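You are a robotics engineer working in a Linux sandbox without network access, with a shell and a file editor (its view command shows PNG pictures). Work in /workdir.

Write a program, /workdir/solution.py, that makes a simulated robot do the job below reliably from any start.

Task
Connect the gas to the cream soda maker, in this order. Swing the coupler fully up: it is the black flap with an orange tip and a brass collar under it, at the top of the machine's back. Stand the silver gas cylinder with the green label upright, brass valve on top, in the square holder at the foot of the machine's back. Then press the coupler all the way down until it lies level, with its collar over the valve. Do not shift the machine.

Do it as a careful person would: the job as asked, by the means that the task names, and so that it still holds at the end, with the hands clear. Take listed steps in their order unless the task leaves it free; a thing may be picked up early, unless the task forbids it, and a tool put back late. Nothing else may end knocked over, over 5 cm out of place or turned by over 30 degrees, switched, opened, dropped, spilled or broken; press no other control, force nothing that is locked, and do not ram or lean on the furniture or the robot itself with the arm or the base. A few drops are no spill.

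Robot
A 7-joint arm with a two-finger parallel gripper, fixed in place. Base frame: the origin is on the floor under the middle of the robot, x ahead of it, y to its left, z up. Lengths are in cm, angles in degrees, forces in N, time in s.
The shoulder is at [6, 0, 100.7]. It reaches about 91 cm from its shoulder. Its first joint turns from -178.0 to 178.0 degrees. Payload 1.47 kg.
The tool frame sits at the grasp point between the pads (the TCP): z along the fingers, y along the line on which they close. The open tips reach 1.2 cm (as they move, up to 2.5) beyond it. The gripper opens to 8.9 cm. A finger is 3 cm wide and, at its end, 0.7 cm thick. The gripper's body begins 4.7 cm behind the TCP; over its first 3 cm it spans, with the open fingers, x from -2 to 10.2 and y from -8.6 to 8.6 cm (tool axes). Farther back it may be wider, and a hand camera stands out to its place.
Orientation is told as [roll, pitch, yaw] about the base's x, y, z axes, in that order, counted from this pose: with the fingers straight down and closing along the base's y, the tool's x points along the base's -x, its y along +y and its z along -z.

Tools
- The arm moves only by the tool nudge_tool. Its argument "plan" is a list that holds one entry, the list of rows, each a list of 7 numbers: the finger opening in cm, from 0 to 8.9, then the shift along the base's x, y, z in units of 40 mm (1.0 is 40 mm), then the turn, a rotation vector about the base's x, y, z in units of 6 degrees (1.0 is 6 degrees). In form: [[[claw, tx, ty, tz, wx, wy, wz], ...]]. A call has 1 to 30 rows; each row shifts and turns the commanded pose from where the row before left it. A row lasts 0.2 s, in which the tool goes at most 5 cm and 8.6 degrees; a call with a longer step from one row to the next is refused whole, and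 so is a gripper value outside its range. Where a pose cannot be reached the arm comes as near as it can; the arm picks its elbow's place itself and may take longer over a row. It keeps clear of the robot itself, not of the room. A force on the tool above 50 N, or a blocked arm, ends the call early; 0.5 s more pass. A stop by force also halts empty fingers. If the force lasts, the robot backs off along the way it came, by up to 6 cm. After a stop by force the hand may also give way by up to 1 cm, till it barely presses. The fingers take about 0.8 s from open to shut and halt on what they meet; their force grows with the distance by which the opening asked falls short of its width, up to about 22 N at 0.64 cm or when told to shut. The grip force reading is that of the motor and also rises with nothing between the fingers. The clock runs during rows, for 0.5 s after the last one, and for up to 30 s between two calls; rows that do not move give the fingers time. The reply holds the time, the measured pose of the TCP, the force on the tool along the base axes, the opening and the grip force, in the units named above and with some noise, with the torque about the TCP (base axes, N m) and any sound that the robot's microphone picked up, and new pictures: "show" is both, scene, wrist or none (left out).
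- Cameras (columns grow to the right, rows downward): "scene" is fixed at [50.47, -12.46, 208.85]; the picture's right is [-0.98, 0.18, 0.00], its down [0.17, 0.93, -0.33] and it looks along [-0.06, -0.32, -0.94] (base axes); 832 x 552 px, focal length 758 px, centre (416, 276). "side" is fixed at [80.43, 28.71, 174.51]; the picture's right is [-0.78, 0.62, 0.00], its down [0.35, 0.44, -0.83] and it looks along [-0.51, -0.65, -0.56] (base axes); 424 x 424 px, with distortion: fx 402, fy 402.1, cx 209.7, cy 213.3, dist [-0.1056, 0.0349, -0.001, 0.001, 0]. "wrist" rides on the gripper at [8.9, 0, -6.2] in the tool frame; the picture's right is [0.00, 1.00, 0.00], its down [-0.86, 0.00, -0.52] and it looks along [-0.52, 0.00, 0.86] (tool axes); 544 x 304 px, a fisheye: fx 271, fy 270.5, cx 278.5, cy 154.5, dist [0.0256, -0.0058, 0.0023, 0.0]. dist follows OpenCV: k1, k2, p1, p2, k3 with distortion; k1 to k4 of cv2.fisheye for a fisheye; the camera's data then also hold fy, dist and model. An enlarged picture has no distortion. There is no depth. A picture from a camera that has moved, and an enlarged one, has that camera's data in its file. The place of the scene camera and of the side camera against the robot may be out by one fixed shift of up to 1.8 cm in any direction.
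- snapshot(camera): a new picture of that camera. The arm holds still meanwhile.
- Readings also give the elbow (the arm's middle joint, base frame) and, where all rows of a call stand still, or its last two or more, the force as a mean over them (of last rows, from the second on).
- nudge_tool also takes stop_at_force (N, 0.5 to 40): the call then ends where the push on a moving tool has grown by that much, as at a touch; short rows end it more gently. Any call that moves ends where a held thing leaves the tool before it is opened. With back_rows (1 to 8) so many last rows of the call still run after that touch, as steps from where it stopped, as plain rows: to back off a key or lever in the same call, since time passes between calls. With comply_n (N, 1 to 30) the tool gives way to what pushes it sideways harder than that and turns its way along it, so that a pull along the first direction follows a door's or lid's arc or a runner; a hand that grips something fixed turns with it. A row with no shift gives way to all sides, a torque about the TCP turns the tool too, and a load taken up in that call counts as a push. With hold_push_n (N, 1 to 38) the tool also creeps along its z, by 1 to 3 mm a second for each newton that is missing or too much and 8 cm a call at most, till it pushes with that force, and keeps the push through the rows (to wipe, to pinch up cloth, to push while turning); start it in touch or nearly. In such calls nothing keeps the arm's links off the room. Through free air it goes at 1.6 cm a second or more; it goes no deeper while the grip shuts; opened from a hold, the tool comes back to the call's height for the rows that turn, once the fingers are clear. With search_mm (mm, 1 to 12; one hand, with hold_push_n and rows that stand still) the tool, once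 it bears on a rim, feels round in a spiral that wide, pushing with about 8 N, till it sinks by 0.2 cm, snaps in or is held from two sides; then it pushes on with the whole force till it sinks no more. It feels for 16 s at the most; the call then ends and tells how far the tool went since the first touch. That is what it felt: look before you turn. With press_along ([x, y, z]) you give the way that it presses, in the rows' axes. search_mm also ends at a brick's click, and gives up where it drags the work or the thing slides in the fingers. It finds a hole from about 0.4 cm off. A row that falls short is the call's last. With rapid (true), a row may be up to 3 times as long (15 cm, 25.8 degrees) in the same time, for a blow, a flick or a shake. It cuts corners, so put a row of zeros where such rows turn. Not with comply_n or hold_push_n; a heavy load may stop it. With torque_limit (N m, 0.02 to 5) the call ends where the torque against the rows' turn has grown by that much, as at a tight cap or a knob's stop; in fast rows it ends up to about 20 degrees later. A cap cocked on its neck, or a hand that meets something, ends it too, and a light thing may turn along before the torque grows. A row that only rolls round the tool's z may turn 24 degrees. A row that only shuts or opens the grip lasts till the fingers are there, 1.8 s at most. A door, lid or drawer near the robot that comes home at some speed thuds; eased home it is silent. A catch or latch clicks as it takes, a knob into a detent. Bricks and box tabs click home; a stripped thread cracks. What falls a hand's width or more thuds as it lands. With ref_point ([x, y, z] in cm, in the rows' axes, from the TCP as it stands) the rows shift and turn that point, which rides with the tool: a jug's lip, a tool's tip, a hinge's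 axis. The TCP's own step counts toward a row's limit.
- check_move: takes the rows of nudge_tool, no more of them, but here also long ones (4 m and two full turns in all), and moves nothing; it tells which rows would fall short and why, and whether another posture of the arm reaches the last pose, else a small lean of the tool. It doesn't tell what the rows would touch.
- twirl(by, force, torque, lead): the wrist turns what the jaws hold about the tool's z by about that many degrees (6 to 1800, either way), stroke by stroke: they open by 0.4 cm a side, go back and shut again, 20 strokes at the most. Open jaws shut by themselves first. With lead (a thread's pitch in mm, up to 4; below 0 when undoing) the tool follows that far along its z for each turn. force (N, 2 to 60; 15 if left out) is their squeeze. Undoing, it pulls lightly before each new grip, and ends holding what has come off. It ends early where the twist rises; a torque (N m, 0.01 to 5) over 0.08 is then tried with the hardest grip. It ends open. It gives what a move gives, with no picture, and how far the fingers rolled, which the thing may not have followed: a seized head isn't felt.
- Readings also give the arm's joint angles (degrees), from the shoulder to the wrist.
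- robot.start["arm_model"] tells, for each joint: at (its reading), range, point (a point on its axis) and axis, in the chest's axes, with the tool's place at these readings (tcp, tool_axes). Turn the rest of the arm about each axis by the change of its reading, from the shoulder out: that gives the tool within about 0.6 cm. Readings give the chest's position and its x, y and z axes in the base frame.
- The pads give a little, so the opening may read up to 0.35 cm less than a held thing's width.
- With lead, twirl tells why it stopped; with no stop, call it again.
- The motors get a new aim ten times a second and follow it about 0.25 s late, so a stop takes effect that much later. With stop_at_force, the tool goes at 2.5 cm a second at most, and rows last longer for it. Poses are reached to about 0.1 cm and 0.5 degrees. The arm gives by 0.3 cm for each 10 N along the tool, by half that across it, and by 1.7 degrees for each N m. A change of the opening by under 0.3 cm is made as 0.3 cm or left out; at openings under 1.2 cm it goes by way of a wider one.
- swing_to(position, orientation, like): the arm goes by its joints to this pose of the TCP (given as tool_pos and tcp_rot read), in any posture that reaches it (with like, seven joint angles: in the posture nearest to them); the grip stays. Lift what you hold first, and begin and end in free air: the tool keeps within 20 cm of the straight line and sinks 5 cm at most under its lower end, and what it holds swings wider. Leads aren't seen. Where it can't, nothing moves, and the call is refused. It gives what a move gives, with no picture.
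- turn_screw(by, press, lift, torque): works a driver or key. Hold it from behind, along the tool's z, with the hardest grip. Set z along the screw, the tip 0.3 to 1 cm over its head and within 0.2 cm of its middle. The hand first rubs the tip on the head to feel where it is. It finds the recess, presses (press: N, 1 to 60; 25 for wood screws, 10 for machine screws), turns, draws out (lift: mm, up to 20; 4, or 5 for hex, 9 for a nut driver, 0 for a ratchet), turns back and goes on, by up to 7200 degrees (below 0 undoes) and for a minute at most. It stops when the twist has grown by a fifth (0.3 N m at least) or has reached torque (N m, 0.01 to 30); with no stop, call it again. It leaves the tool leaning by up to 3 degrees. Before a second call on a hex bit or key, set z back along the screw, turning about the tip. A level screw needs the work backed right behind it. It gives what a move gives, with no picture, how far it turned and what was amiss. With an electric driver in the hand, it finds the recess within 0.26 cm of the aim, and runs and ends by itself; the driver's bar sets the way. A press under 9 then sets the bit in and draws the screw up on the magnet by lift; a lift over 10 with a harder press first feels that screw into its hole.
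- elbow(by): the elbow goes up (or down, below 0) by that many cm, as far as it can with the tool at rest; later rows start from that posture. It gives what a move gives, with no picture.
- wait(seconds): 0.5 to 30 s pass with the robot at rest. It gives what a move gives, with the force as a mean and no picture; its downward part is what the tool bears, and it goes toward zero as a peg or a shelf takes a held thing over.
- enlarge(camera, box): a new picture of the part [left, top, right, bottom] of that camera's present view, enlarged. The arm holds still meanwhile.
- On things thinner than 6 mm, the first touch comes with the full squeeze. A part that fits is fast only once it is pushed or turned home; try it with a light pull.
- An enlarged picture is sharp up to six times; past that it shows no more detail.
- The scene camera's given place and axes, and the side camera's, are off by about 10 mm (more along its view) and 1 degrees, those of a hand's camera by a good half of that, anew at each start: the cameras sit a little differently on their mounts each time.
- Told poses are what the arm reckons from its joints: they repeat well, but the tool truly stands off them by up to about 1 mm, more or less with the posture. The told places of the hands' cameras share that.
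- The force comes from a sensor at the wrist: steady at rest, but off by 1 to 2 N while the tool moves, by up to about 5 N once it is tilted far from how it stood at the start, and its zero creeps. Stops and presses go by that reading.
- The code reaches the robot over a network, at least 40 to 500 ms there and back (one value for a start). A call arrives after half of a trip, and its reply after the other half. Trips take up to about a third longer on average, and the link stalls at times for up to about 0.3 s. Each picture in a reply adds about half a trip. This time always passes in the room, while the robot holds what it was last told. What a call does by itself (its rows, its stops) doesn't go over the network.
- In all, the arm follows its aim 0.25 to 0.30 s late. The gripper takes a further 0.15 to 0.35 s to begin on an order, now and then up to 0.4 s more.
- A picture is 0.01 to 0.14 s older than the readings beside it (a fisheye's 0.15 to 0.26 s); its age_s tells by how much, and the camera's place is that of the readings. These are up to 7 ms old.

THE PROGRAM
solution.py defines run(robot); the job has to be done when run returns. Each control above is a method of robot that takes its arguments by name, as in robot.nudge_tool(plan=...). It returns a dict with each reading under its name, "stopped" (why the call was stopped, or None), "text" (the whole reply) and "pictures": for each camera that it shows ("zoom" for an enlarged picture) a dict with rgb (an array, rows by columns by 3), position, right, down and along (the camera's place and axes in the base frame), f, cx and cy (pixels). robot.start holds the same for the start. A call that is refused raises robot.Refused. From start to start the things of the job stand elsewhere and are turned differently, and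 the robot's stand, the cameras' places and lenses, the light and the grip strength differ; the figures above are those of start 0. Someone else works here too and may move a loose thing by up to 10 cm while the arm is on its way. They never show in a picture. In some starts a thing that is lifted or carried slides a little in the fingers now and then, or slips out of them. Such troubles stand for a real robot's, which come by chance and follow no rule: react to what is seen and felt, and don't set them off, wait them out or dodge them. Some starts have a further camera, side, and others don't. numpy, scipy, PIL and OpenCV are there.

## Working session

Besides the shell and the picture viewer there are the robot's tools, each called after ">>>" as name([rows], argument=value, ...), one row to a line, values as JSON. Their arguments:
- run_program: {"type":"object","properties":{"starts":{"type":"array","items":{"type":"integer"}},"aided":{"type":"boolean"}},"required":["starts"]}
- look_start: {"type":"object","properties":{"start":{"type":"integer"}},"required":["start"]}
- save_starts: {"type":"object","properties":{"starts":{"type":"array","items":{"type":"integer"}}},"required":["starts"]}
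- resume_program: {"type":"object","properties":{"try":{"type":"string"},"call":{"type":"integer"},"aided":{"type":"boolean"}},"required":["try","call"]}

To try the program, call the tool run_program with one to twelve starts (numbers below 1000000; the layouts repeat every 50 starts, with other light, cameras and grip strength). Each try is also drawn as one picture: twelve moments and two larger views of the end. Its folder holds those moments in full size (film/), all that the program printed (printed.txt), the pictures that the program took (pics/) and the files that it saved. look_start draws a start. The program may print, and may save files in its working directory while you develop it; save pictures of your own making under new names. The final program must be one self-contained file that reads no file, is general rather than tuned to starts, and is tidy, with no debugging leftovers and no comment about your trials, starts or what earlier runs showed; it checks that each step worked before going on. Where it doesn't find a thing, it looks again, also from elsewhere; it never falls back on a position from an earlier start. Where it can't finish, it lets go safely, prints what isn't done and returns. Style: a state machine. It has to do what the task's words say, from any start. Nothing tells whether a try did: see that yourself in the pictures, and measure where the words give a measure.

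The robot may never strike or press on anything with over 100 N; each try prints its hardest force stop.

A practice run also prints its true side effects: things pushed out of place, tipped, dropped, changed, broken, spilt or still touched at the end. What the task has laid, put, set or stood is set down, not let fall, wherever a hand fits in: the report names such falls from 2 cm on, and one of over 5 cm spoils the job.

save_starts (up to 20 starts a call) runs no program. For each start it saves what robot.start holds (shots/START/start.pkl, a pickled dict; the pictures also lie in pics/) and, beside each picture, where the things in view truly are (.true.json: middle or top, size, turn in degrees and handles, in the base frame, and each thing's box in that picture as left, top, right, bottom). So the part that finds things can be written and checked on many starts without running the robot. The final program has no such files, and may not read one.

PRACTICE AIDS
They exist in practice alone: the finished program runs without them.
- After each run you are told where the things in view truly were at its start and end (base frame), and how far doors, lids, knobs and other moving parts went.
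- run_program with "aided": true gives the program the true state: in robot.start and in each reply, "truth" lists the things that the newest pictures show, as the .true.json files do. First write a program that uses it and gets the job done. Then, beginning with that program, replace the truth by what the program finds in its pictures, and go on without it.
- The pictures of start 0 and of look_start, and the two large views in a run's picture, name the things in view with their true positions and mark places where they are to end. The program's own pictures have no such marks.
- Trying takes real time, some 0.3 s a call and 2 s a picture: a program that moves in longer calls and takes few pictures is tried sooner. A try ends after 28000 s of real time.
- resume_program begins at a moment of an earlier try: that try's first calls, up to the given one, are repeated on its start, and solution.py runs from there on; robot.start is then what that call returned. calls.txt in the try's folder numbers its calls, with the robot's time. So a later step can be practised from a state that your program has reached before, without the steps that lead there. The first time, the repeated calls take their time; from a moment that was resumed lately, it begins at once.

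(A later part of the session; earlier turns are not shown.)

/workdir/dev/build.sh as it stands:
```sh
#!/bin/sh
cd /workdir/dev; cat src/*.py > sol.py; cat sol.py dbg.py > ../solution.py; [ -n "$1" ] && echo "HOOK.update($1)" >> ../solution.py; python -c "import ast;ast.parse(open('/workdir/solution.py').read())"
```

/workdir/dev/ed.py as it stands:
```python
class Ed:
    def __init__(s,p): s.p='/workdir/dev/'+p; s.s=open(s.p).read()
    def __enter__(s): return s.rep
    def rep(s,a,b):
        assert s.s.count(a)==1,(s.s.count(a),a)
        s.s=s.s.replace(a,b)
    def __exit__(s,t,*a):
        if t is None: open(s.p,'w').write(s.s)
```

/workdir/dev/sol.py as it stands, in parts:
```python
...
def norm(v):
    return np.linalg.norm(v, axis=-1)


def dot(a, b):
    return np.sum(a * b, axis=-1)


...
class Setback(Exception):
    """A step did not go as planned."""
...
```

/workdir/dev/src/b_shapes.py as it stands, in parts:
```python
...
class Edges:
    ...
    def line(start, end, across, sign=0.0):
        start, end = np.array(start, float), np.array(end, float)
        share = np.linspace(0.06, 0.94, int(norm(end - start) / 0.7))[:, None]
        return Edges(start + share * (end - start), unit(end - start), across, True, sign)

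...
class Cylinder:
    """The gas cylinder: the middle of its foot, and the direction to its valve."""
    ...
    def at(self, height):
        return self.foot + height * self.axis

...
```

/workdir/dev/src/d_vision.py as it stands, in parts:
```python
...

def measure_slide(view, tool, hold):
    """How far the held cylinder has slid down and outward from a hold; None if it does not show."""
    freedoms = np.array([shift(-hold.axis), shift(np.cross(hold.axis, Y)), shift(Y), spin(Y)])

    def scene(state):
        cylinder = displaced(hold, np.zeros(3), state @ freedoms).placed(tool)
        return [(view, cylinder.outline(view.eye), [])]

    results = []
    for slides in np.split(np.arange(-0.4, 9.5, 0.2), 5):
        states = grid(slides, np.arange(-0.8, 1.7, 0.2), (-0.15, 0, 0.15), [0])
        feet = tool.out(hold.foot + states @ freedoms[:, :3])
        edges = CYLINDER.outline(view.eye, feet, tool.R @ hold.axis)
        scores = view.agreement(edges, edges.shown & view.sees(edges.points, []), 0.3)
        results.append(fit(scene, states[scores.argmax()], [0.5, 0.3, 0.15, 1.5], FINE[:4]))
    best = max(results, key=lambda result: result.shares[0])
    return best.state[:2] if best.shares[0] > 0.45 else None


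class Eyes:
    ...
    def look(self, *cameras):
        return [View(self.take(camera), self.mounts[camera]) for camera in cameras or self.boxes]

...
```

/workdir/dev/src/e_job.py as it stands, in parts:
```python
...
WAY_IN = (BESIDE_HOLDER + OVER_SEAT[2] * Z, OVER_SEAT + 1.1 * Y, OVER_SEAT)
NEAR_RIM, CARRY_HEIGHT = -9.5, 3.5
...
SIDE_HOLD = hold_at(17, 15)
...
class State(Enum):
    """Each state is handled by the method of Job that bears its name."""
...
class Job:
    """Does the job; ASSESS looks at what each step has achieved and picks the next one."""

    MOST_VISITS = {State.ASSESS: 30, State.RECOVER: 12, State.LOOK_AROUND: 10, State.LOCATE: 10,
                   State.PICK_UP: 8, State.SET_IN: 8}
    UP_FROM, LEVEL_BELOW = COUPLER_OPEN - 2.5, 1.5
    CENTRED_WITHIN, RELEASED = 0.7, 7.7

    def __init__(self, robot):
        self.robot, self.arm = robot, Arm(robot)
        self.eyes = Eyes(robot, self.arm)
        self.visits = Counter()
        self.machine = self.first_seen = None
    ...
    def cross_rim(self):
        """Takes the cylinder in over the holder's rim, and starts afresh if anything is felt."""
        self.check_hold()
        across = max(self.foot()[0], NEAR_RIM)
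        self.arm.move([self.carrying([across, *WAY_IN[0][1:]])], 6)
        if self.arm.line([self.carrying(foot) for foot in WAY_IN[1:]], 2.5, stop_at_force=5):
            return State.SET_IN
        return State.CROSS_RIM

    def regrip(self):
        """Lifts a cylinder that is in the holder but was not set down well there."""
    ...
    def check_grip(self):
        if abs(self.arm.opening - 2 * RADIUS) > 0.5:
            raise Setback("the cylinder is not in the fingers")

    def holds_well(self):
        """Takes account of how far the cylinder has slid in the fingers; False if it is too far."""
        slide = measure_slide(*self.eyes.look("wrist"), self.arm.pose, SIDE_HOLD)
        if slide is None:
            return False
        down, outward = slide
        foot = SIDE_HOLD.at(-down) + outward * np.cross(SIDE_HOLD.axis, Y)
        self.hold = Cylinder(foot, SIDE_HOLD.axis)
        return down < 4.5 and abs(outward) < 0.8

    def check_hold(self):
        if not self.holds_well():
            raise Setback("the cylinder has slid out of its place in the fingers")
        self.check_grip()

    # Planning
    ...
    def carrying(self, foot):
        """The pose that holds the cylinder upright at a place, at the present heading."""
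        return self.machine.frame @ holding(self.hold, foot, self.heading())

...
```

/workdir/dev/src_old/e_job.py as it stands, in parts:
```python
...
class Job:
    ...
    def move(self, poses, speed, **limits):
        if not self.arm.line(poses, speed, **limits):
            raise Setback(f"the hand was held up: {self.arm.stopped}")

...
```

```bash
cd /workdir/dev; cat src/a_geometry.py src/b_shapes.py
```

```text
"""Connects the gas cylinder to the cream soda maker.

The machine and the cylinder are found by fitting their outlines to camera pictures; the same fit
calibrates the cameras. A state machine then swings the coupler up with the closed fingers, stands
the cylinder in the holder and presses the coupler home, checking each step before the next.

Lengths are in cm, angles in degrees and forces in N. The machine frame has its origin on the table
under the middle of the holder, x along the coupler's hinge, y out of the machine's back and z up.
"""
import itertools
from collections import Counter, namedtuple
from enum import Enum, auto

import cv2
import numpy as np
from scipy.spatial.distance import cdist
from scipy.spatial.transform import Rotation

# ------------------------------------------------------------------------------------------------
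# Geometry
# ------------------------------------------------------------------------------------------------

X, Y, Z = np.eye(3)


def norm(v):
    return np.linalg.norm(v, axis=-1)


def dot(a, b):
    return np.sum(a * b, axis=-1)


def unit(v):
    return v / np.maximum(norm(v), 1e-9)[..., None]


def apply(matrix, v):
    return np.einsum("...ij,...j->...i", matrix, v)


def turn(axis, degrees=1.0):
    """Rotation matrices for the rotation vectors axis * degrees."""
    vectors = np.asarray(axis, float) * np.asarray(degrees, float)[..., None]
    matrices = Rotation.from_rotvec(vectors.reshape(-1, 3), degrees=True).as_matrix()
    return matrices.reshape(vectors.shape + (3,))


def turn_between(a, b):
    """The rotation vector that takes orientation a to orientation b."""
    return Rotation.from_matrix(b @ a.T).as_rotvec(degrees=True)


def angle_about(axis, a, b):
    """The angle about the axis that brings direction a round to direction b."""
    sine, cosine = dot(axis, np.cross(a, b)), dot(a, b) - dot(a, axis) * dot(b, axis)
    return np.degrees(np.arctan2(sine, cosine))


def tilt_of(axis):
    return float(np.degrees(np.arccos(np.clip(axis[2], -1, 1))))


def heading_of(direction):
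    return float(np.degrees(np.arctan2(direction[1], direction[0])))


def wrap(degrees):
    return (degrees + 180) % 360 - 180


def grid(*ranges):
    return np.stack(np.meshgrid(*ranges, indexing="ij"), -1).reshape(-1, len(ranges))


def basis(first, toward):
    """Axes that begin with a direction; the second one is as near to `toward` as it can be."""
    third = unit(np.cross(first, toward))
    return np.column_stack([first, np.cross(third, first), third])


def aim(heading, dip=0.0, roll=0.0):
    """Tool axes with the fingers along a heading, dipped below the level, the camera on top."""
    return turn(Z, heading) @ turn(Y, dip) @ np.column_stack([Z, -Y, X]) @ turn(Z, roll)


class Pose:
    """A place p with axes R. It maps points and other poses out of its own frame."""

    def __init__(self, p, R=np.eye(3)):
        self.p, self.R = np.asarray(p, float), R

    def __matmul__(self, other):
        return Pose(self.out(other.p), self.R @ other.R)

    def out(self, points):
        return np.asarray(points, float) @ self.R.T + self.p

    def into(self, points):
        return (np.asarray(points, float) - self.p) @ self.R

    def inverse(self):
        return Pose(-self.p @ self.R, self.R.T)

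    def shifted(self, shift):
        return Pose(self.p + shift, self.R)

    def backed(self, distance):
        return self.shifted(-distance * self.R[:, 2])

    def steps_to(self, goal, step, angle):
        """Evenly spaced poses on the straight way to the goal, the goal included."""
        shift, spin = goal.p - self.p, turn_between(self.R, goal.R)
        count = max(1, int(np.ceil(max(norm(shift) / step, norm(spin) / angle))))
        return [Pose(self.p + shift * k / count, turn(spin, k / count) @ self.R)
                for k in range(1, count + 1)]


def subdivide(corners, step, angle):
    """Closely spaced poses from the first corner through all the others."""
    steps = list(corners[:1])
    for pose in corners[1:]:
        steps += steps[-1].steps_to(pose, step, angle)
    return steps


# ------------------------------------------------------------------------------------------------
# Shapes of the machine, the cylinder and the hand
# ------------------------------------------------------------------------------------------------

class Edges:
    """Samples of an outline: places, directions along and across it, and whether each one shows.

    Where `sign` is set, the picture is brighter (+1) or darker (-1) on the side `across` points to.
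    """

    def __init__(self, points, along, across, shown=True, sign=0.0):
        self.points, self.along, self.across = np.broadcast_arrays(points, along, across)
        self.shown = np.broadcast_to(shown, self.points.shape[:-1])
        self.sign = np.broadcast_to(sign, self.points.shape[:-1])

    @staticmethod
    def line(start, end, across, sign=0.0):
        start, end = np.array(start, float), np.array(end, float)
        share = np.linspace(0.06, 0.94, int(norm(end - start) / 0.7))[:, None]
        return Edges(start + share * (end - start), unit(end - start), across, True, sign)

    @staticmethod
    def join(parts):
        vectors = [np.concatenate([getattr(part, name) for part in parts], -2)
                   for name in ("points", "along", "across")]
        flags = [np.concatenate([getattr(part, name) for part in parts], -1)
                 for name in ("shown", "sign")]
        return Edges(*vectors, *flags)

    @staticmethod
    def stack(parts):
        return Edges(*map(np.stack, zip(*(part.fields() for part in parts))))

    def fields(self):
        return self.points, self.along, self.across, self.shown, self.sign

    def picked(self, index):
        return Edges(*(field[index] for field in self.fields()))

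    def placed(self, pose):
        return Edges(pose.out(self.points), self.along @ pose.R.T, self.across @ pose.R.T,
                     self.shown, self.sign)


class Box:
    """A box along the axes of its frame, with rounded edges."""

    def __init__(self, low, high, radius=0.0, sign=0.0):
        self.low, self.high = np.array(low, float), np.array(high, float)
        self.radius, self.sign = radius, sign
        middle, half = (self.low + self.high) / 2, (self.high - self.low) / 2 - radius
        rows = []
        for k, first, second in itertools.product(range(3), (-1, 1), (-1, 1)):
            along, a, b = np.roll(np.eye(3), -k, axis=0) * [[1], [first], [second]]
            count = int(2 * half[k] / 0.7)
            rows += [(middle + half * (a + b + along * ((2 * i + 1) / count - 1)), along, a, b)
                     for i in range(count)]
        self.core, self.along, self.face_a, self.face_b = np.swapaxes(rows, 0, 1)

    def outline(self, eye):
        across = unit(np.cross(self.along, eye - self.core))
        across *= np.sign(dot(across, self.face_a + self.face_b))[:, None]
        shown = (dot(across, self.face_a) >= 0) & (dot(across, self.face_b) >= 0)
        return Edges(self.core + self.radius * across, self.along, across, shown, self.sign)

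    def hides(self, eye, points):
        inset = 0.05 + 0.3 * self.radius
        rays = points - eye + 1e-9
        a, b = (self.low + inset - eye) / rays, (self.high - inset - eye) / rays
        enters, leaves = np.minimum(a, b).max(-1), np.maximum(a, b).min(-1)
        return (enters < leaves) & (enters < 1) & (leaves > 0)

    def distance(self, points):
        beyond = np.maximum(self.low + self.radius - points, points - self.high + self.radius)
        return norm(np.maximum(beyond, 0)) - self.radius


class Balls:
    """A solid that is covered by balls, each given as x, y, z and radius."""

    def __init__(self, rows):
        self.rows = np.array(rows, float)
        self.centres, self.radii = self.rows[:, :3], self.rows[:, 3]

    def __add__(self, other):
        return Balls(np.vstack([self.rows, other.rows]))

    def placed(self, pose):
        return Balls(np.column_stack([pose.out(self.centres), self.radii]))

    def hides(self, eye, points):
        rays, offsets = points - eye, self.centres - eye
        depth = unit(rays) @ offsets.T
        hit = dot(offsets, offsets) - depth ** 2 < self.radii ** 2
        return (hit & (depth > 0) & (depth < norm(rays)[..., None])).any(-1)

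    def distance(self, points):
        gaps = cdist(points.reshape(-1, 3), self.centres) - self.radii
        return gaps.min(1).reshape(points.shape[:-1])


class Lathe:
    """A turned shape: pieces of wall ((height, radius) at both ends, samples) and rims."""

    def __init__(self, walls, rims):
        rows = [(h0 + s * (h1 - h0), r0 + s * (r1 - r0), (r1 - r0) / (h1 - h0), side)
                for (h0, r0), (h1, r1), count in walls
                for s in np.linspace(0.08, 0.92, count) for side in (-1, 1)]
        self.walls, self.rims = np.array(rows).T, rims

    def outline(self, eye, foot, axis):
        """The outline from the eye; foot and axis may hold many placings at once."""
        foot, axis = (v[..., None, :] for v in np.broadcast_arrays(foot, axis))
        rise = dot(eye - foot, axis)
        offset = eye - foot - rise[..., None] * axis
        near, distance = unit(offset), np.maximum(norm(offset), 1e-6)
        side = np.cross(axis, near)
        height, radius, slope, hand = self.walls
        cosine = (radius + slope * (rise - height)) / distance
        sine = hand * np.sqrt(np.maximum(1 - cosine ** 2, 0))
        out = near * cosine[..., None] + side * sine[..., None]
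        parts = [Edges(foot + axis * height[:, None] + out * radius[:, None],
                       unit(axis + out * slope[:, None]), out, np.abs(cosine) < 0.95)]
        for height, radius, facing, steepness in self.rims:
            arc = np.linspace(-1.2, 1.2, 7)[:, None]
            out = facing * (near * np.cos(arc) + side * np.sin(arc))
            parts.append(Edges(foot + axis * height + out * radius, np.cross(axis, out), out,
                               rise - height > steepness * distance))
        return Edges.join(parts)


def holder_edges():
    lines = [Edges.line((x, 4.5, 2), (x, 4.5, 12), X * np.sign(x)) for x in (-4.55, 4.55)]
    for x, y, z, sign in ((4.55, 4.5, 12, 0), (3.8, 3.75, 12, 1), (4.55, 4.5, 2, -1)):
        lines += [Edges.line((-x, -3, z), (-x, y, z), -X, sign),
                  Edges.line((x, -3, z), (x, y, z), X, sign),
                  Edges.line((-x, y, z), (x, y, z), Y, sign)]
    return Edges.join(lines)


# The worktop, and the camera mast on the robot's own stand, in the base frame.
TABLE_HEIGHT = 90.0
MAST = Balls([(-10.5, 15.5, z, 2.6) for z in range(80, 146, 3)] + [(-7, 20, 153, 10)])

# The machine's body, in the machine frame.
PLATE = Box((-6.9, -19.35, 0), (6.9, 5.4, 2), 0.6, sign=1)
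COLUMN = Box((-5.47, -6.97, 0), (5.47, -3.98, 34), 1.3)
HEAD = Box((-5.5, -17.45, 29.4), (5.5, -3.95, 35), 1.95)
NOZZLE = Box((-3.5, -19.5, 25.5), (3.5, -9, 30), 0.5)
BUTTON = Box((-2, -14.4, 34), (2, -10.4, 35.8), 0.5)
WALLS = (Box((-4.55, -4, 2), (-3.8, 4.5, 12)), Box((3.8, -4, 2), (4.55, 4.5, 12)),
         Box((-4.55, 3.75, 2), (4.55, 4.5, 12)))
HOLDER_EDGES = holder_edges()
HOLDER_FLOOR, HOLDER_RIM = 2.0, 12.0

# The arm works on its own side of the machine, and keeps out of whatever stands beyond it.
FAR_SIDE = Box((17, -70, 0), (90, 70, 45), 1.0)

# The coupler, in a frame on its hinge with y along the flap.
HINGE = np.array([0, -6.45, 35.7])
FLAP = Box((-1.95, -0.75, -0.6), (1.95, 8.97, 0.6), 0.38)
TIP = Box((-2, 8.6, -0.2), (2, 11.15, 0.65), 0.38)
COLLAR = Lathe([((-4.55, 2.45), (-1.2, 2.45), 5)], [(-4.55, 2.45, 1, -np.inf)])
COLLAR_BOX = Box((-2.45, 3.95, -4.55), (2.45, 8.85, 0), 1.2)
COLLAR_AT = np.array([0, 6.4, 0])
COUPLER_SHUT, COUPLER_OPEN = -3.0, 110.0

# The gas cylinder, from its foot up.
RADIUS, SHOULDER, NECK, LENGTH, VALVE_RADIUS = 3.0, 23.7, 27.0, 30.0, 1.06
VALVE_MIDDLE = 29.0
CYLINDER = Lathe(
    [((0, RADIUS), (12, RADIUS), 6), ((12, RADIUS), (SHOULDER, RADIUS), 12),
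     ((SHOULDER, RADIUS), (NECK, 1.13), 6), ((NECK, VALVE_RADIUS), (LENGTH, VALVE_RADIUS), 4)],
    [(LENGTH, VALVE_RADIUS, -1, -np.inf), (NECK, VALVE_RADIUS, 1, -np.inf),
     (SHOULDER, RADIUS, -1, 1.8), (0, RADIUS, 1, 0)])

# The arm, and the hand in the tool frame.
LINK_RADIUS = 7.5
WIDE_OPEN = 8.9
HAND_CAMERA = np.array([8.9, 0, -6.2])
HAND = Balls([(0, -2.2, -9.5, 4.3), (0, 2.2, -9.5, 4.3), (0, -2, -13, 4.5), (0, 2, -13, 4.5),
              (8.8, 0, -7.5, 3.2), (7, 0, -12, 3), (4.5, 0, -16, 3),
              (0, 0, -17, 5), (0, 0, -21, 5), (0, 0, -25, 5.5)])
PALM = Balls([(2, y, -5.2, 2.3) for y in (-3, -1, 1, 3)])


def fingers(opening):
    tip = 0.8 - 1.3 * (opening / WIDE_OPEN) ** 2
    rows = ((0.3, tip, 1.7), (0.8, -1.5, 1.9), (1.6, -3.6, 2.1), (1.9, -6.2, 2.4))
    return Balls([(0, side * (opening / 2 + y), z, r) for y, z, r in rows for side in (-1, 1)])


class Machine:
    """The soda maker as it stands: x, y, z, yaw and the coupler's angle."""

    def __init__(self, state):
        self.state = np.array(state, float)
        self.frame = Pose(self.state[:3], turn(Z, self.state[3]))
        self.angle = self.state[4]
        self.coupler = self.frame @ Pose(HINGE, turn(X, self.angle))
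        self.solids = [(self.frame, box) for box in (PLATE, COLUMN, HEAD, NOZZLE, BUTTON, *WALLS)]
        self.solids += [(self.coupler, box) for box in (FLAP, TIP, COLLAR_BOX)]

    def with_angle(self, angle):
        return Machine([*self.state[:4], angle])

    def body_outline(self, eye):
        eye = self.frame.into(eye)
        parts = [box.outline(eye) for box in (PLATE, COLUMN, HEAD)] + [HOLDER_EDGES]
        return Edges.join(parts).placed(self.frame)

    def coupler_outline(self, eye):
        eye = self.coupler.into(eye)
        parts = [FLAP.outline(eye), TIP.outline(eye), COLLAR.outline(eye, COLLAR_AT, Z)]
        return Edges.join(parts).placed(self.coupler)

    def outline(self, eye):
        return Edges.join([self.body_outline(eye), self.coupler_outline(eye)])

    def hides(self, eye, points):
        return np.any([box.hides(at.into(eye), at.into(points)) for at, box in self.solids], 0)

    def distance(self, points):
        solids = [*self.solids, (self.frame, FAR_SIDE)]
        return np.min([box.distance(at.into(points)) for at, box in solids], 0)


class Cylinder:
    """The gas cylinder: the middle of its foot, and the direction to its valve."""

    def __init__(self, foot, axis=Z):
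        self.foot, self.axis = np.asarray(foot, float), np.asarray(axis, float)

    @property
    def lies(self):
        return tilt_of(self.axis) > 45

    def at(self, height):
        return self.foot + height * self.axis

    def placed(self, pose):
        return Cylinder(pose.out(self.foot), pose.R @ self.axis)

    def outline(self, eye):
        return CYLINDER.outline(eye, self.foot, self.axis)

    def balls(self):
        rows = [(h, RADIUS + 0.2) for h in np.linspace(2.5, SHOULDER - 0.7, 10)] + [(28.5, 1.7)]
        return Balls([(*self.at(height), radius) for height, radius in rows])
```

```bash
cd /workdir/dev; cat src/c_arm.py; cat dbg.py; cat dig.py
```

```text
# ------------------------------------------------------------------------------------------------
# The arm: postures that follow a route, and the moves themselves
# ------------------------------------------------------------------------------------------------

class Setback(Exception):
    """A step did not go as planned."""


def link_centres(points):
    """The middles of balls that cover the upper arm and forearm, from points on the joints."""
    shoulder, elbow, wrist = points[:, 1], points[:, 3], points[:, 4]
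    upper_arm = [shoulder + share * (elbow - shoulder) for share in (0.4, 0.7)]
    forearm = [elbow + share * (wrist - elbow) for share in np.linspace(0, 1, 6)]
    return np.stack(upper_arm + forearm, 1)


class Kinematics:
    """The arm's joints, from the robot's own description of them."""

    def __init__(self, start):
        model = start["arm_model"]
        chest = Pose(start["chest position"], np.array(start["chest axes"]).T)
        self.zero, self.limits = np.array(model["at"]), np.array(model["range"])
        self.points = chest.out(model["point"])
        self.axes = unit(np.array(model["axis"]) @ chest.R.T)
        self.tool = chest @ Pose(model["tcp"], np.array(model["tool_axes"]).T)
        self.shoulder = self.points[1]

    def forward(self, joints):
        """The tool's places and axes, and a point on each joint, for rows of joint angles."""
        R, p, points = np.eye(3), np.zeros((len(joints), 3)), []
        for axis, point, angles in zip(self.axes, self.points, (joints - self.zero).T):
            points.append(apply(R, point) + p)
            R = R @ turn(axis, angles)
            p = points[-1] - apply(R, point)
        return apply(R, self.tool.p) + p, R @ self.tool.R, np.stack(points, 1)

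    def poses(self, joints):
        return list(map(Pose, *self.forward(np.array(joints))[:2]))

    def postures(self, pose):
        """All postures that reach the pose, sampled along the angle of the last joint."""
        axis, point, shoulder = self.axes, self.points, self.shoulder
        moved = pose @ self.tool.inverse()
        last = np.arange(*self.limits[6], 2.0) - self.zero[6]
        unroll = turn(axis[6], -last)
        reach = moved.out(point[6] + unroll @ (point[4] - point[6])) - shoulder
        wrist_axes = moved.R @ unroll

        bends = np.linspace(*self.limits[3], 200) - self.zero[3]
        spans = norm(point[3] + turn(axis[3], bends) @ (point[4] - point[3]) - shoulder)
        folded = slice(None, spans.argmax(), -1)
        bend = np.interp(norm(reach), spans[folded], bends[folded])
        within = (norm(reach) < spans.max() - 0.7) & (norm(reach) > spans[-1])
        elbow = turn(axis[3], bend)

        line = unit(reach)
        at_rest = unit(point[3] + elbow @ (point[4] - point[3]) - shoulder)
        normal = unit(np.cross(at_rest, line))
        aligned = turn(normal, angle_about(normal, at_rest, line))
        forearm, pitch_axis = aligned @ elbow @ axis[4], wrist_axes @ axis[5]
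        spread = norm(np.cross(forearm, line)) * norm(np.cross(pitch_axis, line))
        cosine = -dot(forearm, line) * dot(pitch_axis, line) / np.maximum(spread, 1e-9)
        within &= np.abs(cosine) <= 1

        found = []
        for swivel_side, lean in itertools.product((-1, 1), repeat=2):
            swivel = swivel_side * np.degrees(np.arccos(np.clip(cosine, -1, 1)))
            upper = turn(line, angle_about(line, forearm, pitch_axis) + swivel) @ aligned
            wrist = np.swapaxes(upper @ elbow, 1, 2) @ wrist_axes
            fifth = angle_about(axis[4], axis[5], wrist @ axis[5])
            sixth = angle_about(axis[5], axis[4] @ wrist, axis[4])
            first = angle_about(axis[0], axis[1], lean * np.cross(axis[0], upper @ axis[2]))
            rest = turn(axis[0], -first) @ upper
            second = angle_about(axis[1], axis[2], rest @ axis[2])
            third = angle_about(axis[2], axis[1] @ rest, axis[1])
            changes = np.column_stack([first, second, third, bend, fifth, sixth, last])
            found.append(wrap(changes + self.zero)[within])
        found = np.concatenate(found)
        return found[self.margin(found) > 3]

    def margin(self, joints):
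        return np.minimum(joints - self.limits[:, 0], self.limits[:, 1] - joints).min(-1)


Options = namedtuple("Options", "joints cost")
NO_OPTIONS = Options(np.zeros((0, 7)), np.zeros(0))
LONGEST_SWING = 22.0


def either(choices):
    return Options(*map(np.concatenate, zip(*choices)))


def chains(stages):
    """The cheapest chain of close postures from each option of the first stage, with its cost."""
    longest_step = 36.0
    joints, total = stages[-1]
    found = joints[:, None]
    for joints, cost in reversed(stages[:-1]):
        if len(found) == 0 or len(joints) == 0:
            return np.zeros((0, len(stages), 7)), np.zeros(0)
        step = cdist(joints, found[:, 0])
        through = np.where(step < longest_step, step * (1 + step / 40), np.inf) + total
        total = cost + through.min(1)
        found = np.concatenate([joints[:, None], found[through.argmin(1)]], 1)
        found, total = found[np.isfinite(total)], total[np.isfinite(total)]
    return found, total


def onward(stages, surcharge=0.0):
    """Those options of the first stage from which all the later stages can be gone through."""
    found, total = chains(stages)
    return Options(found[:, 0], total + surcharge)


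def swings(start, end):
    """An even turn of the joints, cut into swings so short that the robot cannot stray far."""
    count = 1 + int(np.abs(end - start).max() / LONGEST_SWING)
    return list(np.linspace(start, end, count + 1)[1:])


def connections(start, goals, reach, chance):
    """Ways from the start to the goals, the first ones first, by random trees that grow to meet."""

    def grow(tree, target):
        branch = tree[norm(np.array([branch[-1] for branch in tree]) - target).argmin()]
        tree.append([*branch, reach(branch[-1], target)])
        return tree[-1][-1]

    def shortened(way):
        if len(way) <= 2:
            return way
        skip = next(k for k in reversed(range(1, len(way)))
                    if k == 1 or reach(way[0], way[k]) is way[k])
        return [way[0], *shortened(way[skip:])]

    forth, back = [[start]], []
    for round_ in range(1200):
        if round_ % 40 == 0 and round_ // 40 < len(goals):
            goal = goals[round_ // 40]
            back.append([goal])
            if reach(start, goal) is goal:
                yield [start, goal]
        first, second = (forth, back) if round_ % 2 else (back, forth)
        near = first[chance.integers(len(first))][-1]
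        tip = grow(first, near + chance.normal(0, chance.uniform(8, 30), 7))
        if grow(second, tip) is tip:
            yield shortened(forth[-1] + back[-1][-2::-1])


class Planner:
    """Picks postures that keep clear of the room, of the robot itself and of the joints' limits.

    `hand` covers what moves with the tool; on free ways it stays `headroom` above the table.
    """

    def __init__(self, kinematics, obstacles, hand, headroom=22.0):
        self.kinematics, self.obstacles = kinematics, [MAST, *obstacles]
        self.hand, self.headroom = hand, headroom

    def gap(self, centres, radii, table_margin=0.0):
        """The least gap between each row of balls and the room."""
        gaps = [thing.distance(centres) for thing in self.obstacles]
        gaps.append(centres[..., 2] - TABLE_HEIGHT - table_margin)
        return (np.min(gaps, 0) - radii).min(-1)

    def hand_gap(self, pose):
        return self.gap(pose.out(self.hand.centres), self.hand.radii)

    def arm_gaps(self, hand_centres, points):
        """The least gap between the arm and the room, or between the arm and the hand."""
        links = link_centres(points)
        trunk = np.concatenate([points[:, 1:2], points[:, 1:2] - 12 * Z, links[:, :3]], 1)
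        to_hand = norm(hand_centres[..., None, :] - trunk[:, None]).min(-1) - self.hand.radii
        return np.minimum(self.gap(links, LINK_RADIUS, 2.5), to_hand.min(-1) - LINK_RADIUS)

    def options(self, pose):
        """Clear postures at a pose; the cost favours a high elbow and room everywhere."""
        hand_gap = self.hand_gap(pose)
        joints = self.kinematics.postures(pose) if hand_gap > 0.8 else ()
        if len(joints) == 0:
            return NO_OPTIONS
        points = self.kinematics.forward(joints)[2]
        gaps = np.minimum(self.arm_gaps(pose.out(self.hand.centres), points), hand_gap)
        elbow_rise = points[:, 3, 2] - points[:, 1, 2]
        from_wrist_lock = np.hypot(0.4 * (np.abs(joints[:, 4]) - 90), joints[:, 5] + 10)
        shortfalls = (0.5 * (30 - elbow_rise), 4 * (24 - elbow_rise), 3 * (5 - gaps),
                      50 - joints[:, 3], 25 - self.kinematics.margin(joints), 22 - from_wrist_lock)
        return Options(joints[gaps > 0], np.maximum(shortfalls, 0).sum(0)[gaps > 0])

    def among(self, poses):
        return either(map(self.options, poses))

    def along(self, corners):
        return [self.options(pose) for pose in subdivide(corners, 3.0, 8.0)]

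    def room(self, joints):
        """For each posture: the tool's place; the hand's gap, the arm's gap, the hand's height."""
        places, axes, points = self.kinematics.forward(joints)
        hand = places[:, None] + self.hand.centres @ np.swapaxes(axes, 1, 2)
        height = (hand[..., 2] - self.hand.radii).min(1) - TABLE_HEIGHT
        gaps = self.gap(hand, self.hand.radii), self.arm_gaps(hand, points)
        return places, np.column_stack([*gaps, height])

    def corridor(self, ends, widening=0.0):
        """A rule that tells how far the joints may turn evenly from one posture toward another.

        It asks for as much room as there is at the ends, and for more with the distance from them.
        """
        end_places, end_room = self.room(ends)
        lines = np.linspace(end_places[0], end_places[1:], 15).reshape(-1, 3)
        least_margin = min(self.kinematics.margin(ends).min(), 3) - 0.1

        def reach(start, target):
            joints = np.linspace(start, target, 3 + int(norm(target - start) / 4))
            places, room = self.room(joints)
            away = cdist(places, end_places)
            eased = end_room + widening * np.dstack([away, cdist(joints, ends) / 6, 0 * away])
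            needed = np.minimum(eased.min(1), (6.5, 2.5, self.headroom)) - (0.7, 0.5, 2.0)
            clear = (room >= needed).all(1) & (cdist(places, lines).min(1) < 25)
            clear &= self.kinematics.margin(joints) >= least_margin
            return target if clear[1:].all() else joints[max(clear[1:].argmin() - 1, 0)]

        return reach

    def free_way(self, start, goals, chance, shunned):
        """Postures that lead from `start` to one of the cheaper goals, by no shunned posture."""
        picked = []
        for goal in goals.joints[np.argsort(goals.cost + 0.7 * norm(goals.joints - start))]:
            if len(picked) < 16 and all(norm(goal - other) > 35 for other in picked + shunned):
                picked.append(goal)
        if not picked:
            raise Setback("the place is out of the arm's reach")
        reach = self.corridor(np.array([start, *picked]), widening=0.15)
        for corners in connections(start, picked, reach, chance):
            way = [joints for a, b in zip(corners, corners[1:]) for joints in swings(a, b)]
            if not shunned or cdist(way, shunned).min() > 15:
                return way
        raise Setback("there is no clear way for the arm")

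    def stride(self, chain):
        """How far along the chain one even turn of the joints may go and keep the tool on it."""
        poses = self.kinematics.poses(chain)
        near = np.flatnonzero(np.abs(chain - chain[0]).max(1) < LONGEST_SWING)
        for last in range(near[-1], 1, -1):
            places, axes, _ = self.kinematics.forward(np.linspace(chain[0], chain[last], 12))
            line = subdivide(poses[:last + 1], 0.5, 1.5)
            off = np.hypot(cdist(places, [pose.p for pose in line]),
                           12 * cdist(axes.reshape(-1, 9), [pose.R.ravel() for pose in line]))
            if off.min(1).max() < 1.0:
                start, end = ends = chain[[0, last]]
                if self.corridor(ends)(start, end) is end:
                    return last
        return 1


class Arm:
    """Moves the tool and keeps the newest readings."""

    FINGERS_DOWN = np.diag([-1.0, 1.0, -1.0])

    def __init__(self, robot):
        self.robot, self.kinematics = robot, Kinematics(robot.start)
        self.grip, self.chance = WIDE_OPEN, np.random.default_rng(0)
        self.read(robot.start)
        self.commanded, self.set_out_from = self.pose, self.joints
        self.unlucky = []         # postures from which a step went wrong

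    def read(self, reply):
        axes = Rotation.from_euler("xyz", reply["tcp_rot"], degrees=True).as_matrix()
        self.pose = Pose(reply["tool_pos"], axes @ self.FINGERS_DOWN)
        self.joints = np.array(reply["joint angles"])
        self.force, self.torque = np.array(reply["force"]), np.array(reply["torque"])
        self.opening, self.stopped = reply["width"], reply["stopped"]

    def is_at(self, pose):
        return norm(self.pose.p - pose.p) < 0.8 and norm(turn_between(self.pose.R, pose.R)) < 3

    def send(self, rows, **limits):
        rows = [[float(value) for value in (self.grip, *row)] for row in rows]
        self.read(self.robot.nudge_tool(plan=[rows], **limits))

    def set_fingers(self, opening):
        if opening != self.grip:
            self.grip = opening
            self.send([np.zeros(6)])

    def settle(self):
        self.read(self.robot.wait(seconds=0.5))

    def line(self, poses, speed, **limits):
        """Goes straight from pose to pose at a speed in cm/s; False if it did not get there."""
        steps = subdivide([self.commanded, *poses], speed / 5, min(speed / 2, 7.0))
        rows = [[*(b.p - a.p) / 4, *turn_between(a.R, b.R) / 6] for a, b in zip(steps, steps[1:])]
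        for first in range(0, len(rows), 30):
            self.send(rows[first:first + 30], **limits)
            self.commanded = steps[min(first + 30, len(rows))]
            if self.stopped or not self.is_at(self.commanded):
                self.commanded = self.pose
                return False
        return True

    def move(self, poses, speed, **limits):
        if not self.line(poses, speed, **limits):
            raise Setback(f"the hand was held up ({self.stopped or 'it fell short'})")

    def swing(self, joints):
        """Turns the joints evenly to a posture; False if the robot refuses to."""
        pose, = self.kinematics.poses([joints])
        xs, ys, zs = pose.R @ self.FINGERS_DOWN
        yaw, pitch = np.arctan2(ys[0], xs[0]), np.arctan2(-zs[0], np.hypot(xs[0], ys[0]))
        _, cosine, sine = np.cos(yaw) * ys - np.sin(yaw) * xs
        orientation = np.degrees([np.arctan2(-sine, cosine), pitch, yaw])
        try:
            self.read(self.robot.swing_to(position=pose.p.tolist(), like=joints.tolist(),
                                          orientation=orientation.tolist()))
        except self.robot.Refused:
            return False
        if self.stopped or not self.is_at(pose):
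            self.commanded = self.pose
            raise Setback(f"a swing ended early ({self.stopped or 'it fell short'})")
        self.commanded = pose
        return True

    def travel(self, planner, goals):
        """Swings by any clear way to one of the goals; it plans anew where the arm departs."""
        surcharge = sum(100 * (norm(goals.joints - joints) < 50) for joints in self.unlucky)
        goals, missed = Options(goals.joints, goals.cost + surcharge), []
        for _ in range(6):
            for joints in planner.free_way(self.joints, goals, self.chance, missed):
                if not self.swing(joints) or np.abs(self.joints - joints).max() > 12:
                    missed.append(joints)
                    break
            else:
                self.set_out_from = self.joints
                return
        raise Setback("the arm does not take the planned way")

    def follow(self, planner, stages):
        """Swings through the stages, keeping the tool close to the line through them."""
        found, _ = chains([Options(self.joints[None], 0.0), *stages])
        if len(found) == 0:
            raise Setback("the arm cannot go on from this posture")
        ahead = found[0, 1:]
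        while len(ahead):
            count = planner.stride(np.vstack([self.joints, ahead]))
            if not self.swing(ahead[count - 1]):
                self.move(self.kinematics.poses(ahead[:count]), 6)
            ahead = ahead[count:]




# ---- development harness ----
import pickle, time, traceback, sys, io
np.set_printoptions(precision=2, suppress=True, linewidth=200)
LOG = dict(pics=[], truth={}, job=None, state=None)
HOOK = dict(no_side=False)
def _rel(p):
    m = LOG['job'].machine
    return m.frame.into(p) if m else p
class Spy:
    def __init__(s, robot):
        s.robot = robot; s.start = dict(robot.start); s.Refused = robot.Refused; s.n = 0; s.see(robot.start)
        if HOOK['no_side']: s.start['pictures'] = {k: v for k, v in s.start['pictures'].items() if k != 'side'}
    def see(s, r):
        for x in r.get('truth') or []: LOG['truth'][x['name']] = x
    def __getattr__(s, name):
        def call(**kw):
            try: r = getattr(s.robot, name)(**kw)
            except s.Refused as e:
                print('   REFUSED', name, e, np.round(kw.get('like', []))); raise
            s.n += 1; s.see(r); j = LOG['job']; a = j.arm
            if name == 'enlarge':
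                LOG['pics'].append(dict(camera=kw['camera'], data=r['pictures']['zoom'], p=a.pose.p, R=a.pose.R, joints=a.joints, opening=a.opening, state=LOG['state'], truth=r.get('truth'), n=s.n,
                    mounts=dict(j.eyes.mounts), machine=j.machine.state if j.machine else None, cyl=(j.cylinder.foot, j.cylinder.axis) if j.cylinder else None))
                c = [x for x in r.get('truth') or [] if x['name'] == 'spare gas cylinder']
                print(f'   #{s.n} pic {len(LOG["pics"])-1}', kw['camera'], *(('true cyl', _rel(np.array(c[0]['centre'])), 'tilt', c[0]['tilt'], 'in hand', a.pose.into(c[0]['centre'])) if c else ()))
            elif 'tool_pos' in r:
                q = np.array(r['joint angles'])
                extra = f"off-like {np.abs(q-kw['like']).max():.0f} {np.round(kw['like']) if np.abs(q-kw['like']).max()>5 else ''}" if 'like' in kw else f"rows {len(kw['plan'][0])}" if 'plan' in kw else ''
                pl = Planner(a.kinematics, [j.machine] * bool(j.machine) + ([j.cylinder.balls()] if j.cylinder else []), HAND); pp, RR, pts = a.kinematics.forward(q[None])
                g = pl.arm_gaps(Pose(pp[0], RR[0]).out(HAND.centres), pts)[0]
                print(f"   #{s.n} {name[:5]} t={r['time_s']:.1f}", _rel(np.array(r['tool_pos'])), q.round().astype(int), 'gap %.1f' % g, 'F', np.array(r['force']).round(1), 'T', np.array(r['torque']), 'w', r['width'], extra, (r.get('stopped') or '')[:70], r.get('heard') or '')
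            return r
        return call
def _wrap_state(name):
    f = getattr(Job, name)
    def g(self):
        LOG['state'] = name; print('==', name); t = time.process_time()
        r = f(self)
        print('   ->', r, 'machine', self.machine.state if self.machine else None, 'cyl', (self.cylinder.foot, _rel(self.cylinder.foot), self.cylinder.axis) if self.cylinder else None, 'cpu %.1f' % (time.process_time() - t))
        return r
    setattr(Job, name, g)
for _s in State: _wrap_state(_s.name.lower())
_fit = fit
def fit(scene, *a, **k):
    r = _fit(scene, *a, **k)
    print('      fit', scene.__qualname__.replace('.<locals>.scene', ''), r.state, 'shares', r.shares)
    return r
_evidence = evidence
def evidence(view, cylinder, share, screens):
    r = _evidence(view, cylinder, share, screens)
    print('        evidence', view.picture.camera, _rel(cylinder.foot), 'lies' * cylinder.lies, r if r is None else round(float(r), 2))
    return r
def _hooks(job):
    import zlib
    rng = np.random.default_rng(zlib.crc32(str(job.arm.joints.round()).encode()) + HOOK.get('seed', 0))
    a = job.arm
    if HOOK.get('drop'):
        # test only: let the cylinder fall once, somewhere on the way up or in
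        def carry():
            del job.carry
            low, rising = job.route
            a.follow(job.planner(), [*low, onward(rising)]); a.follow(job.planner(), rising[1:])
            kind = HOOK['drop'] if HOOK['drop'] is not True else rng.choice(['topple', 'rim', 'in'])
            if kind == 'topple':
                a.move([job.carrying(BESIDE_HOLDER + 2.0 * Z)], 6)
                way = job.machine.frame.R @ turn(Z, rng.uniform(60, 290)) @ X
                foot = a.commanded.out(job.hold.foot)
                a.line([Pose(foot, turn(np.cross(Z, way), 17)) @ Pose(-foot) @ a.commanded], 6)
                a.set_fingers(WIDE_OPEN); job.withdraw(((8, 4), (10, 14)))
            else:
                a.move([job.carrying(WAY_IN[1] + ((rng.uniform(-10, -3), 0, 0) if kind == 'rim' else (0, -1, 0)))], 6)
                a.set_fingers(7.0); a.set_fingers(0)
            print('HOOK dropped', kind)
            if HOOK.get('tour'):
                job.clear_hand(); a.read(job.robot.wait(seconds=4)); job.eyes.look()
                for k in range(len(VANTAGES)):
                    job.visits[State.LOOK_AROUND] = k + 1
                    try: job.look_around(); job.eyes.look()
                    except Setback as e: print('tour', k, e)
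                return State.FINISH
            raise Setback('test drop')
        job.carry = carry
    if HOOK.get('aim_off') is not None: job.aim_off = turn(Z, rng.uniform(0, 360)) @ X * HOOK['aim_off']
def run(robot):
    out = sys.stdout; buf = sys.stdout = io.StringIO()
    job = LOG['job'] = Job(Spy(robot))
    _hooks(job)
    try: job.run()
    except Exception: print(traceback.format_exc())
    finally:
        sys.stdout = out; open('full.txt', 'w').write(buf.getvalue())
        print('\n'.join(l for l in buf.getvalue().split('\n') if l and not l.startswith('   ') and not l.startswith('=='))[-900:])
        print(' '.join(l[3:] for l in buf.getvalue().split('\n') if l.startswith('==')))
        for x in LOG['pics']: x['data'] = {**x['data'], 'rgb': cv2.imencode('.png', x['data']['rgb'])[1]}
        pickle.dump(dict(pics=LOG['pics'], start={k: v for k, v in robot.start.items() if k != 'pictures'}), open('log.pkl', 'wb'))
import sys,re,glob,numpy as np
def nums(s): return [float(x) for x in re.findall(r'-?\d+\.?\d*',s)]
for d in sorted(sum((glob.glob(f'/workdir/runs/{a}*') for a in sys.argv[1:]),[]),key=lambda d:(d.split('/')[-1][:3],int(d.split('start')[1]))):
    try: T=open(d+'/full.txt').read()
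    except OSError: continue
    gaps=[float(x) for x in re.findall(r' gap (-?\d+\.\d)',T)]
    off=[int(x) for x in re.findall(r'off-like (\d+)',T)]
    def sh(name): return [nums(x) for x in re.findall(r'fit '+name+r' .*shares \[(.*)\]',T)]
    tb=[max(x) for x in sh('track_body')]; tc=[max(x) for x in sh('track_coupler')]
    cal=sh('Eyes.calibrate')
    sl=[(round(nums(a)[0],1),round(nums(a)[1]),float(b)) for a,b in re.findall(r'fit measure_slide \[(.*)\] shares \[(.*)\]',T)]
    sl2=[max(sl[i:i+5],key=lambda x:x[2])[::2] for i in range(0,len(sl),5)]
    ang=[round(nums(a)[0],1) for a in re.findall(r'fit track_coupler \[(.*?)\]',T)]
    pk=T.split('== pick_up')[1].split('==')[0] if '== pick_up' in T else ''
    ev=re.findall(r'evidence wrist .* (\S+)$',pk,re.M)
    print(d.split('/')[-1],'gap',min(gaps),'off>10:',[o for o in off if o>10],'ref',T.count('REFUSED'),'body %.2f cpl %.2f'%(min(tb,default=0),min(tc,default=0)),'cal %.2f'%min(cal[-1] if cal else [0]),ang,'ev',min(ev,default=0),'slide',sl2,'side' if ' side' in T else '',T.count('thud')*'THUD')
```

```bash
cd /workdir/dev; cat > p1.py <<'EOF'
from ed import Ed
with Ed('src/d_vision.py') as rep:
    rep("return best.state[:2] if best.shares[0] > 0.45 else None", "return best.state[:2] if best.shares[0] > 0.55 else None")
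with Ed('src/e_job.py') as rep:
    rep('''        """Takes the cylinder in over the holder's rim, and starts afresh if anything is felt."""
        self.check_hold()
        across = max(self.foot()[0], NEAR_RIM)
        self.arm.move([self.carrying([across, *WAY_IN[0][1:]])], 6)
        if self.arm.line([self.carrying(foot) for foot in WAY_IN[1:]], 2.5, stop_at_force=5):
            return State.SET_IN
        return State.CROSS_RIM
''', '''        """Takes the cylinder in over the holder's rim, and starts afresh if anything is felt."""
        for _ in range(3):
            self.check_hold()
            across = max(self.foot()[0], NEAR_RIM)
            self.arm.move([self.carrying([across, *WAY_IN[0][1:]])], 6)
            if self.arm.line([self.carrying(foot) for foot in WAY_IN[1:]], 2.5, stop_at_force=5):
                return State.SET_IN
        raise Setback("the cylinder does not pass over the holder's rim")
''')
    rep('''    def holds_well(self):
        """Takes account of how far the cylinder has slid in the fingers; False if it is too far."""
        slide = measure_slide(*self.eyes.look("wrist"), self.arm.pose, SIDE_HOLD)
        if slide is None:
            return False
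        down, outward = slide
        foot = SIDE_HOLD.at(-down) + outward * np.cross(SIDE_HOLD.axis, Y)
        self.hold = Cylinder(foot, SIDE_HOLD.axis)
        return down < 4.5 and abs(outward) < 0.8

    def check_hold(self):
        if not self.holds_well():
            raise Setback("the cylinder has slid out of its place in the fingers")
        self.check_grip()
''', '''    def update_hold(self):
        """Takes account of any slide of the cylinder in the fingers that the hand camera shows."""
        self.hold = find_hold(*self.eyes.look("wrist"), self.arm.pose, SIDE_HOLD) or self.hold

    def check_hold(self):
        self.update_hold()
        self.check_grip()
        slide = self.hold.foot - SIDE_HOLD.foot
        if dot(slide, SIDE_HOLD.axis) < -4.5 or norm(np.cross(slide, SIDE_HOLD.axis)) > 0.8:
            raise Setback("the cylinder has slid out of its place in the fingers")
''')
    rep("                self.holds_well()\n", "                self.update_hold()\n")
    rep("State.PICK_UP: 8, State.SET_IN: 8}", "State.PICK_UP: 8, State.CARRY: 8, State.CROSS_RIM: 8, State.SET_IN: 8}")
with Ed('src/d_vision.py') as rep:
    rep('''def measure_slide(view, tool, hold):
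    """How far the held cylinder has slid down and outward from a hold; None if it does not show."""
''', '''def find_hold(view, tool, hold):
    """The cylinder in the tool frame, slid down or outward from a hold; None if it is unclear."""
''')
    rep("    return best.state[:2] if best.shares[0] > 0.55 else None", '''    slide = best.state[:2] @ freedoms[:2, :3]
    return Cylinder(hold.foot + slide, hold.axis) if best.shares[0] > 0.55 else None''')
EOF
python p1.py; sed -i 's/measure_slide/find_hold/g' dig.py; ./build.sh; grep -n measure_slide *.py src/*.py | head; awk 'length>100{print FILENAME": "FNR": "length}' src/*.py
```

```text
fake.py:49:    sol.measure_slide=lambda *a:(0,0); Eyes.take=lambda s,c:None; Eyes.look=lambda s,*c:[None]; Eyes.calibrate=lambda s,p,g,o:g
p1.py:23:        slide = measure_slide(*self.eyes.look("wrist"), self.arm.pose, SIDE_HOLD)
p1.py:49:    rep('''def measure_slide(view, tool, hold):
s2.py:13:    last.clear(); r=measure_slide(v,pose,SIDE_HOLD)
sol.py:1049:def measure_slide(view, tool, hold):
sol.py:1514:        slide = measure_slide(*self.eyes.look("wrist"), self.arm.pose, SIDE_HOLD)
t6.py:12:        r=measure_slide(v,x['pose'],SIDE_HOLD); print(run,k,'true',d,'est',r,'%.1f s'%(time.time()-t))
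src/d_vision.py: 6: 102
src/d_vision.py: 40: 106
src/d_vision.py: 67: 101
src/d_vision.py: 97: 107
src/d_vision.py: 160: 105
src/d_vision.py: 162: 101
src/d_vision.py: 185: 105
src/d_vision.py: 195: 104
src/e_job.py: 519: 103bash: ./build.sh: Permission denied
```

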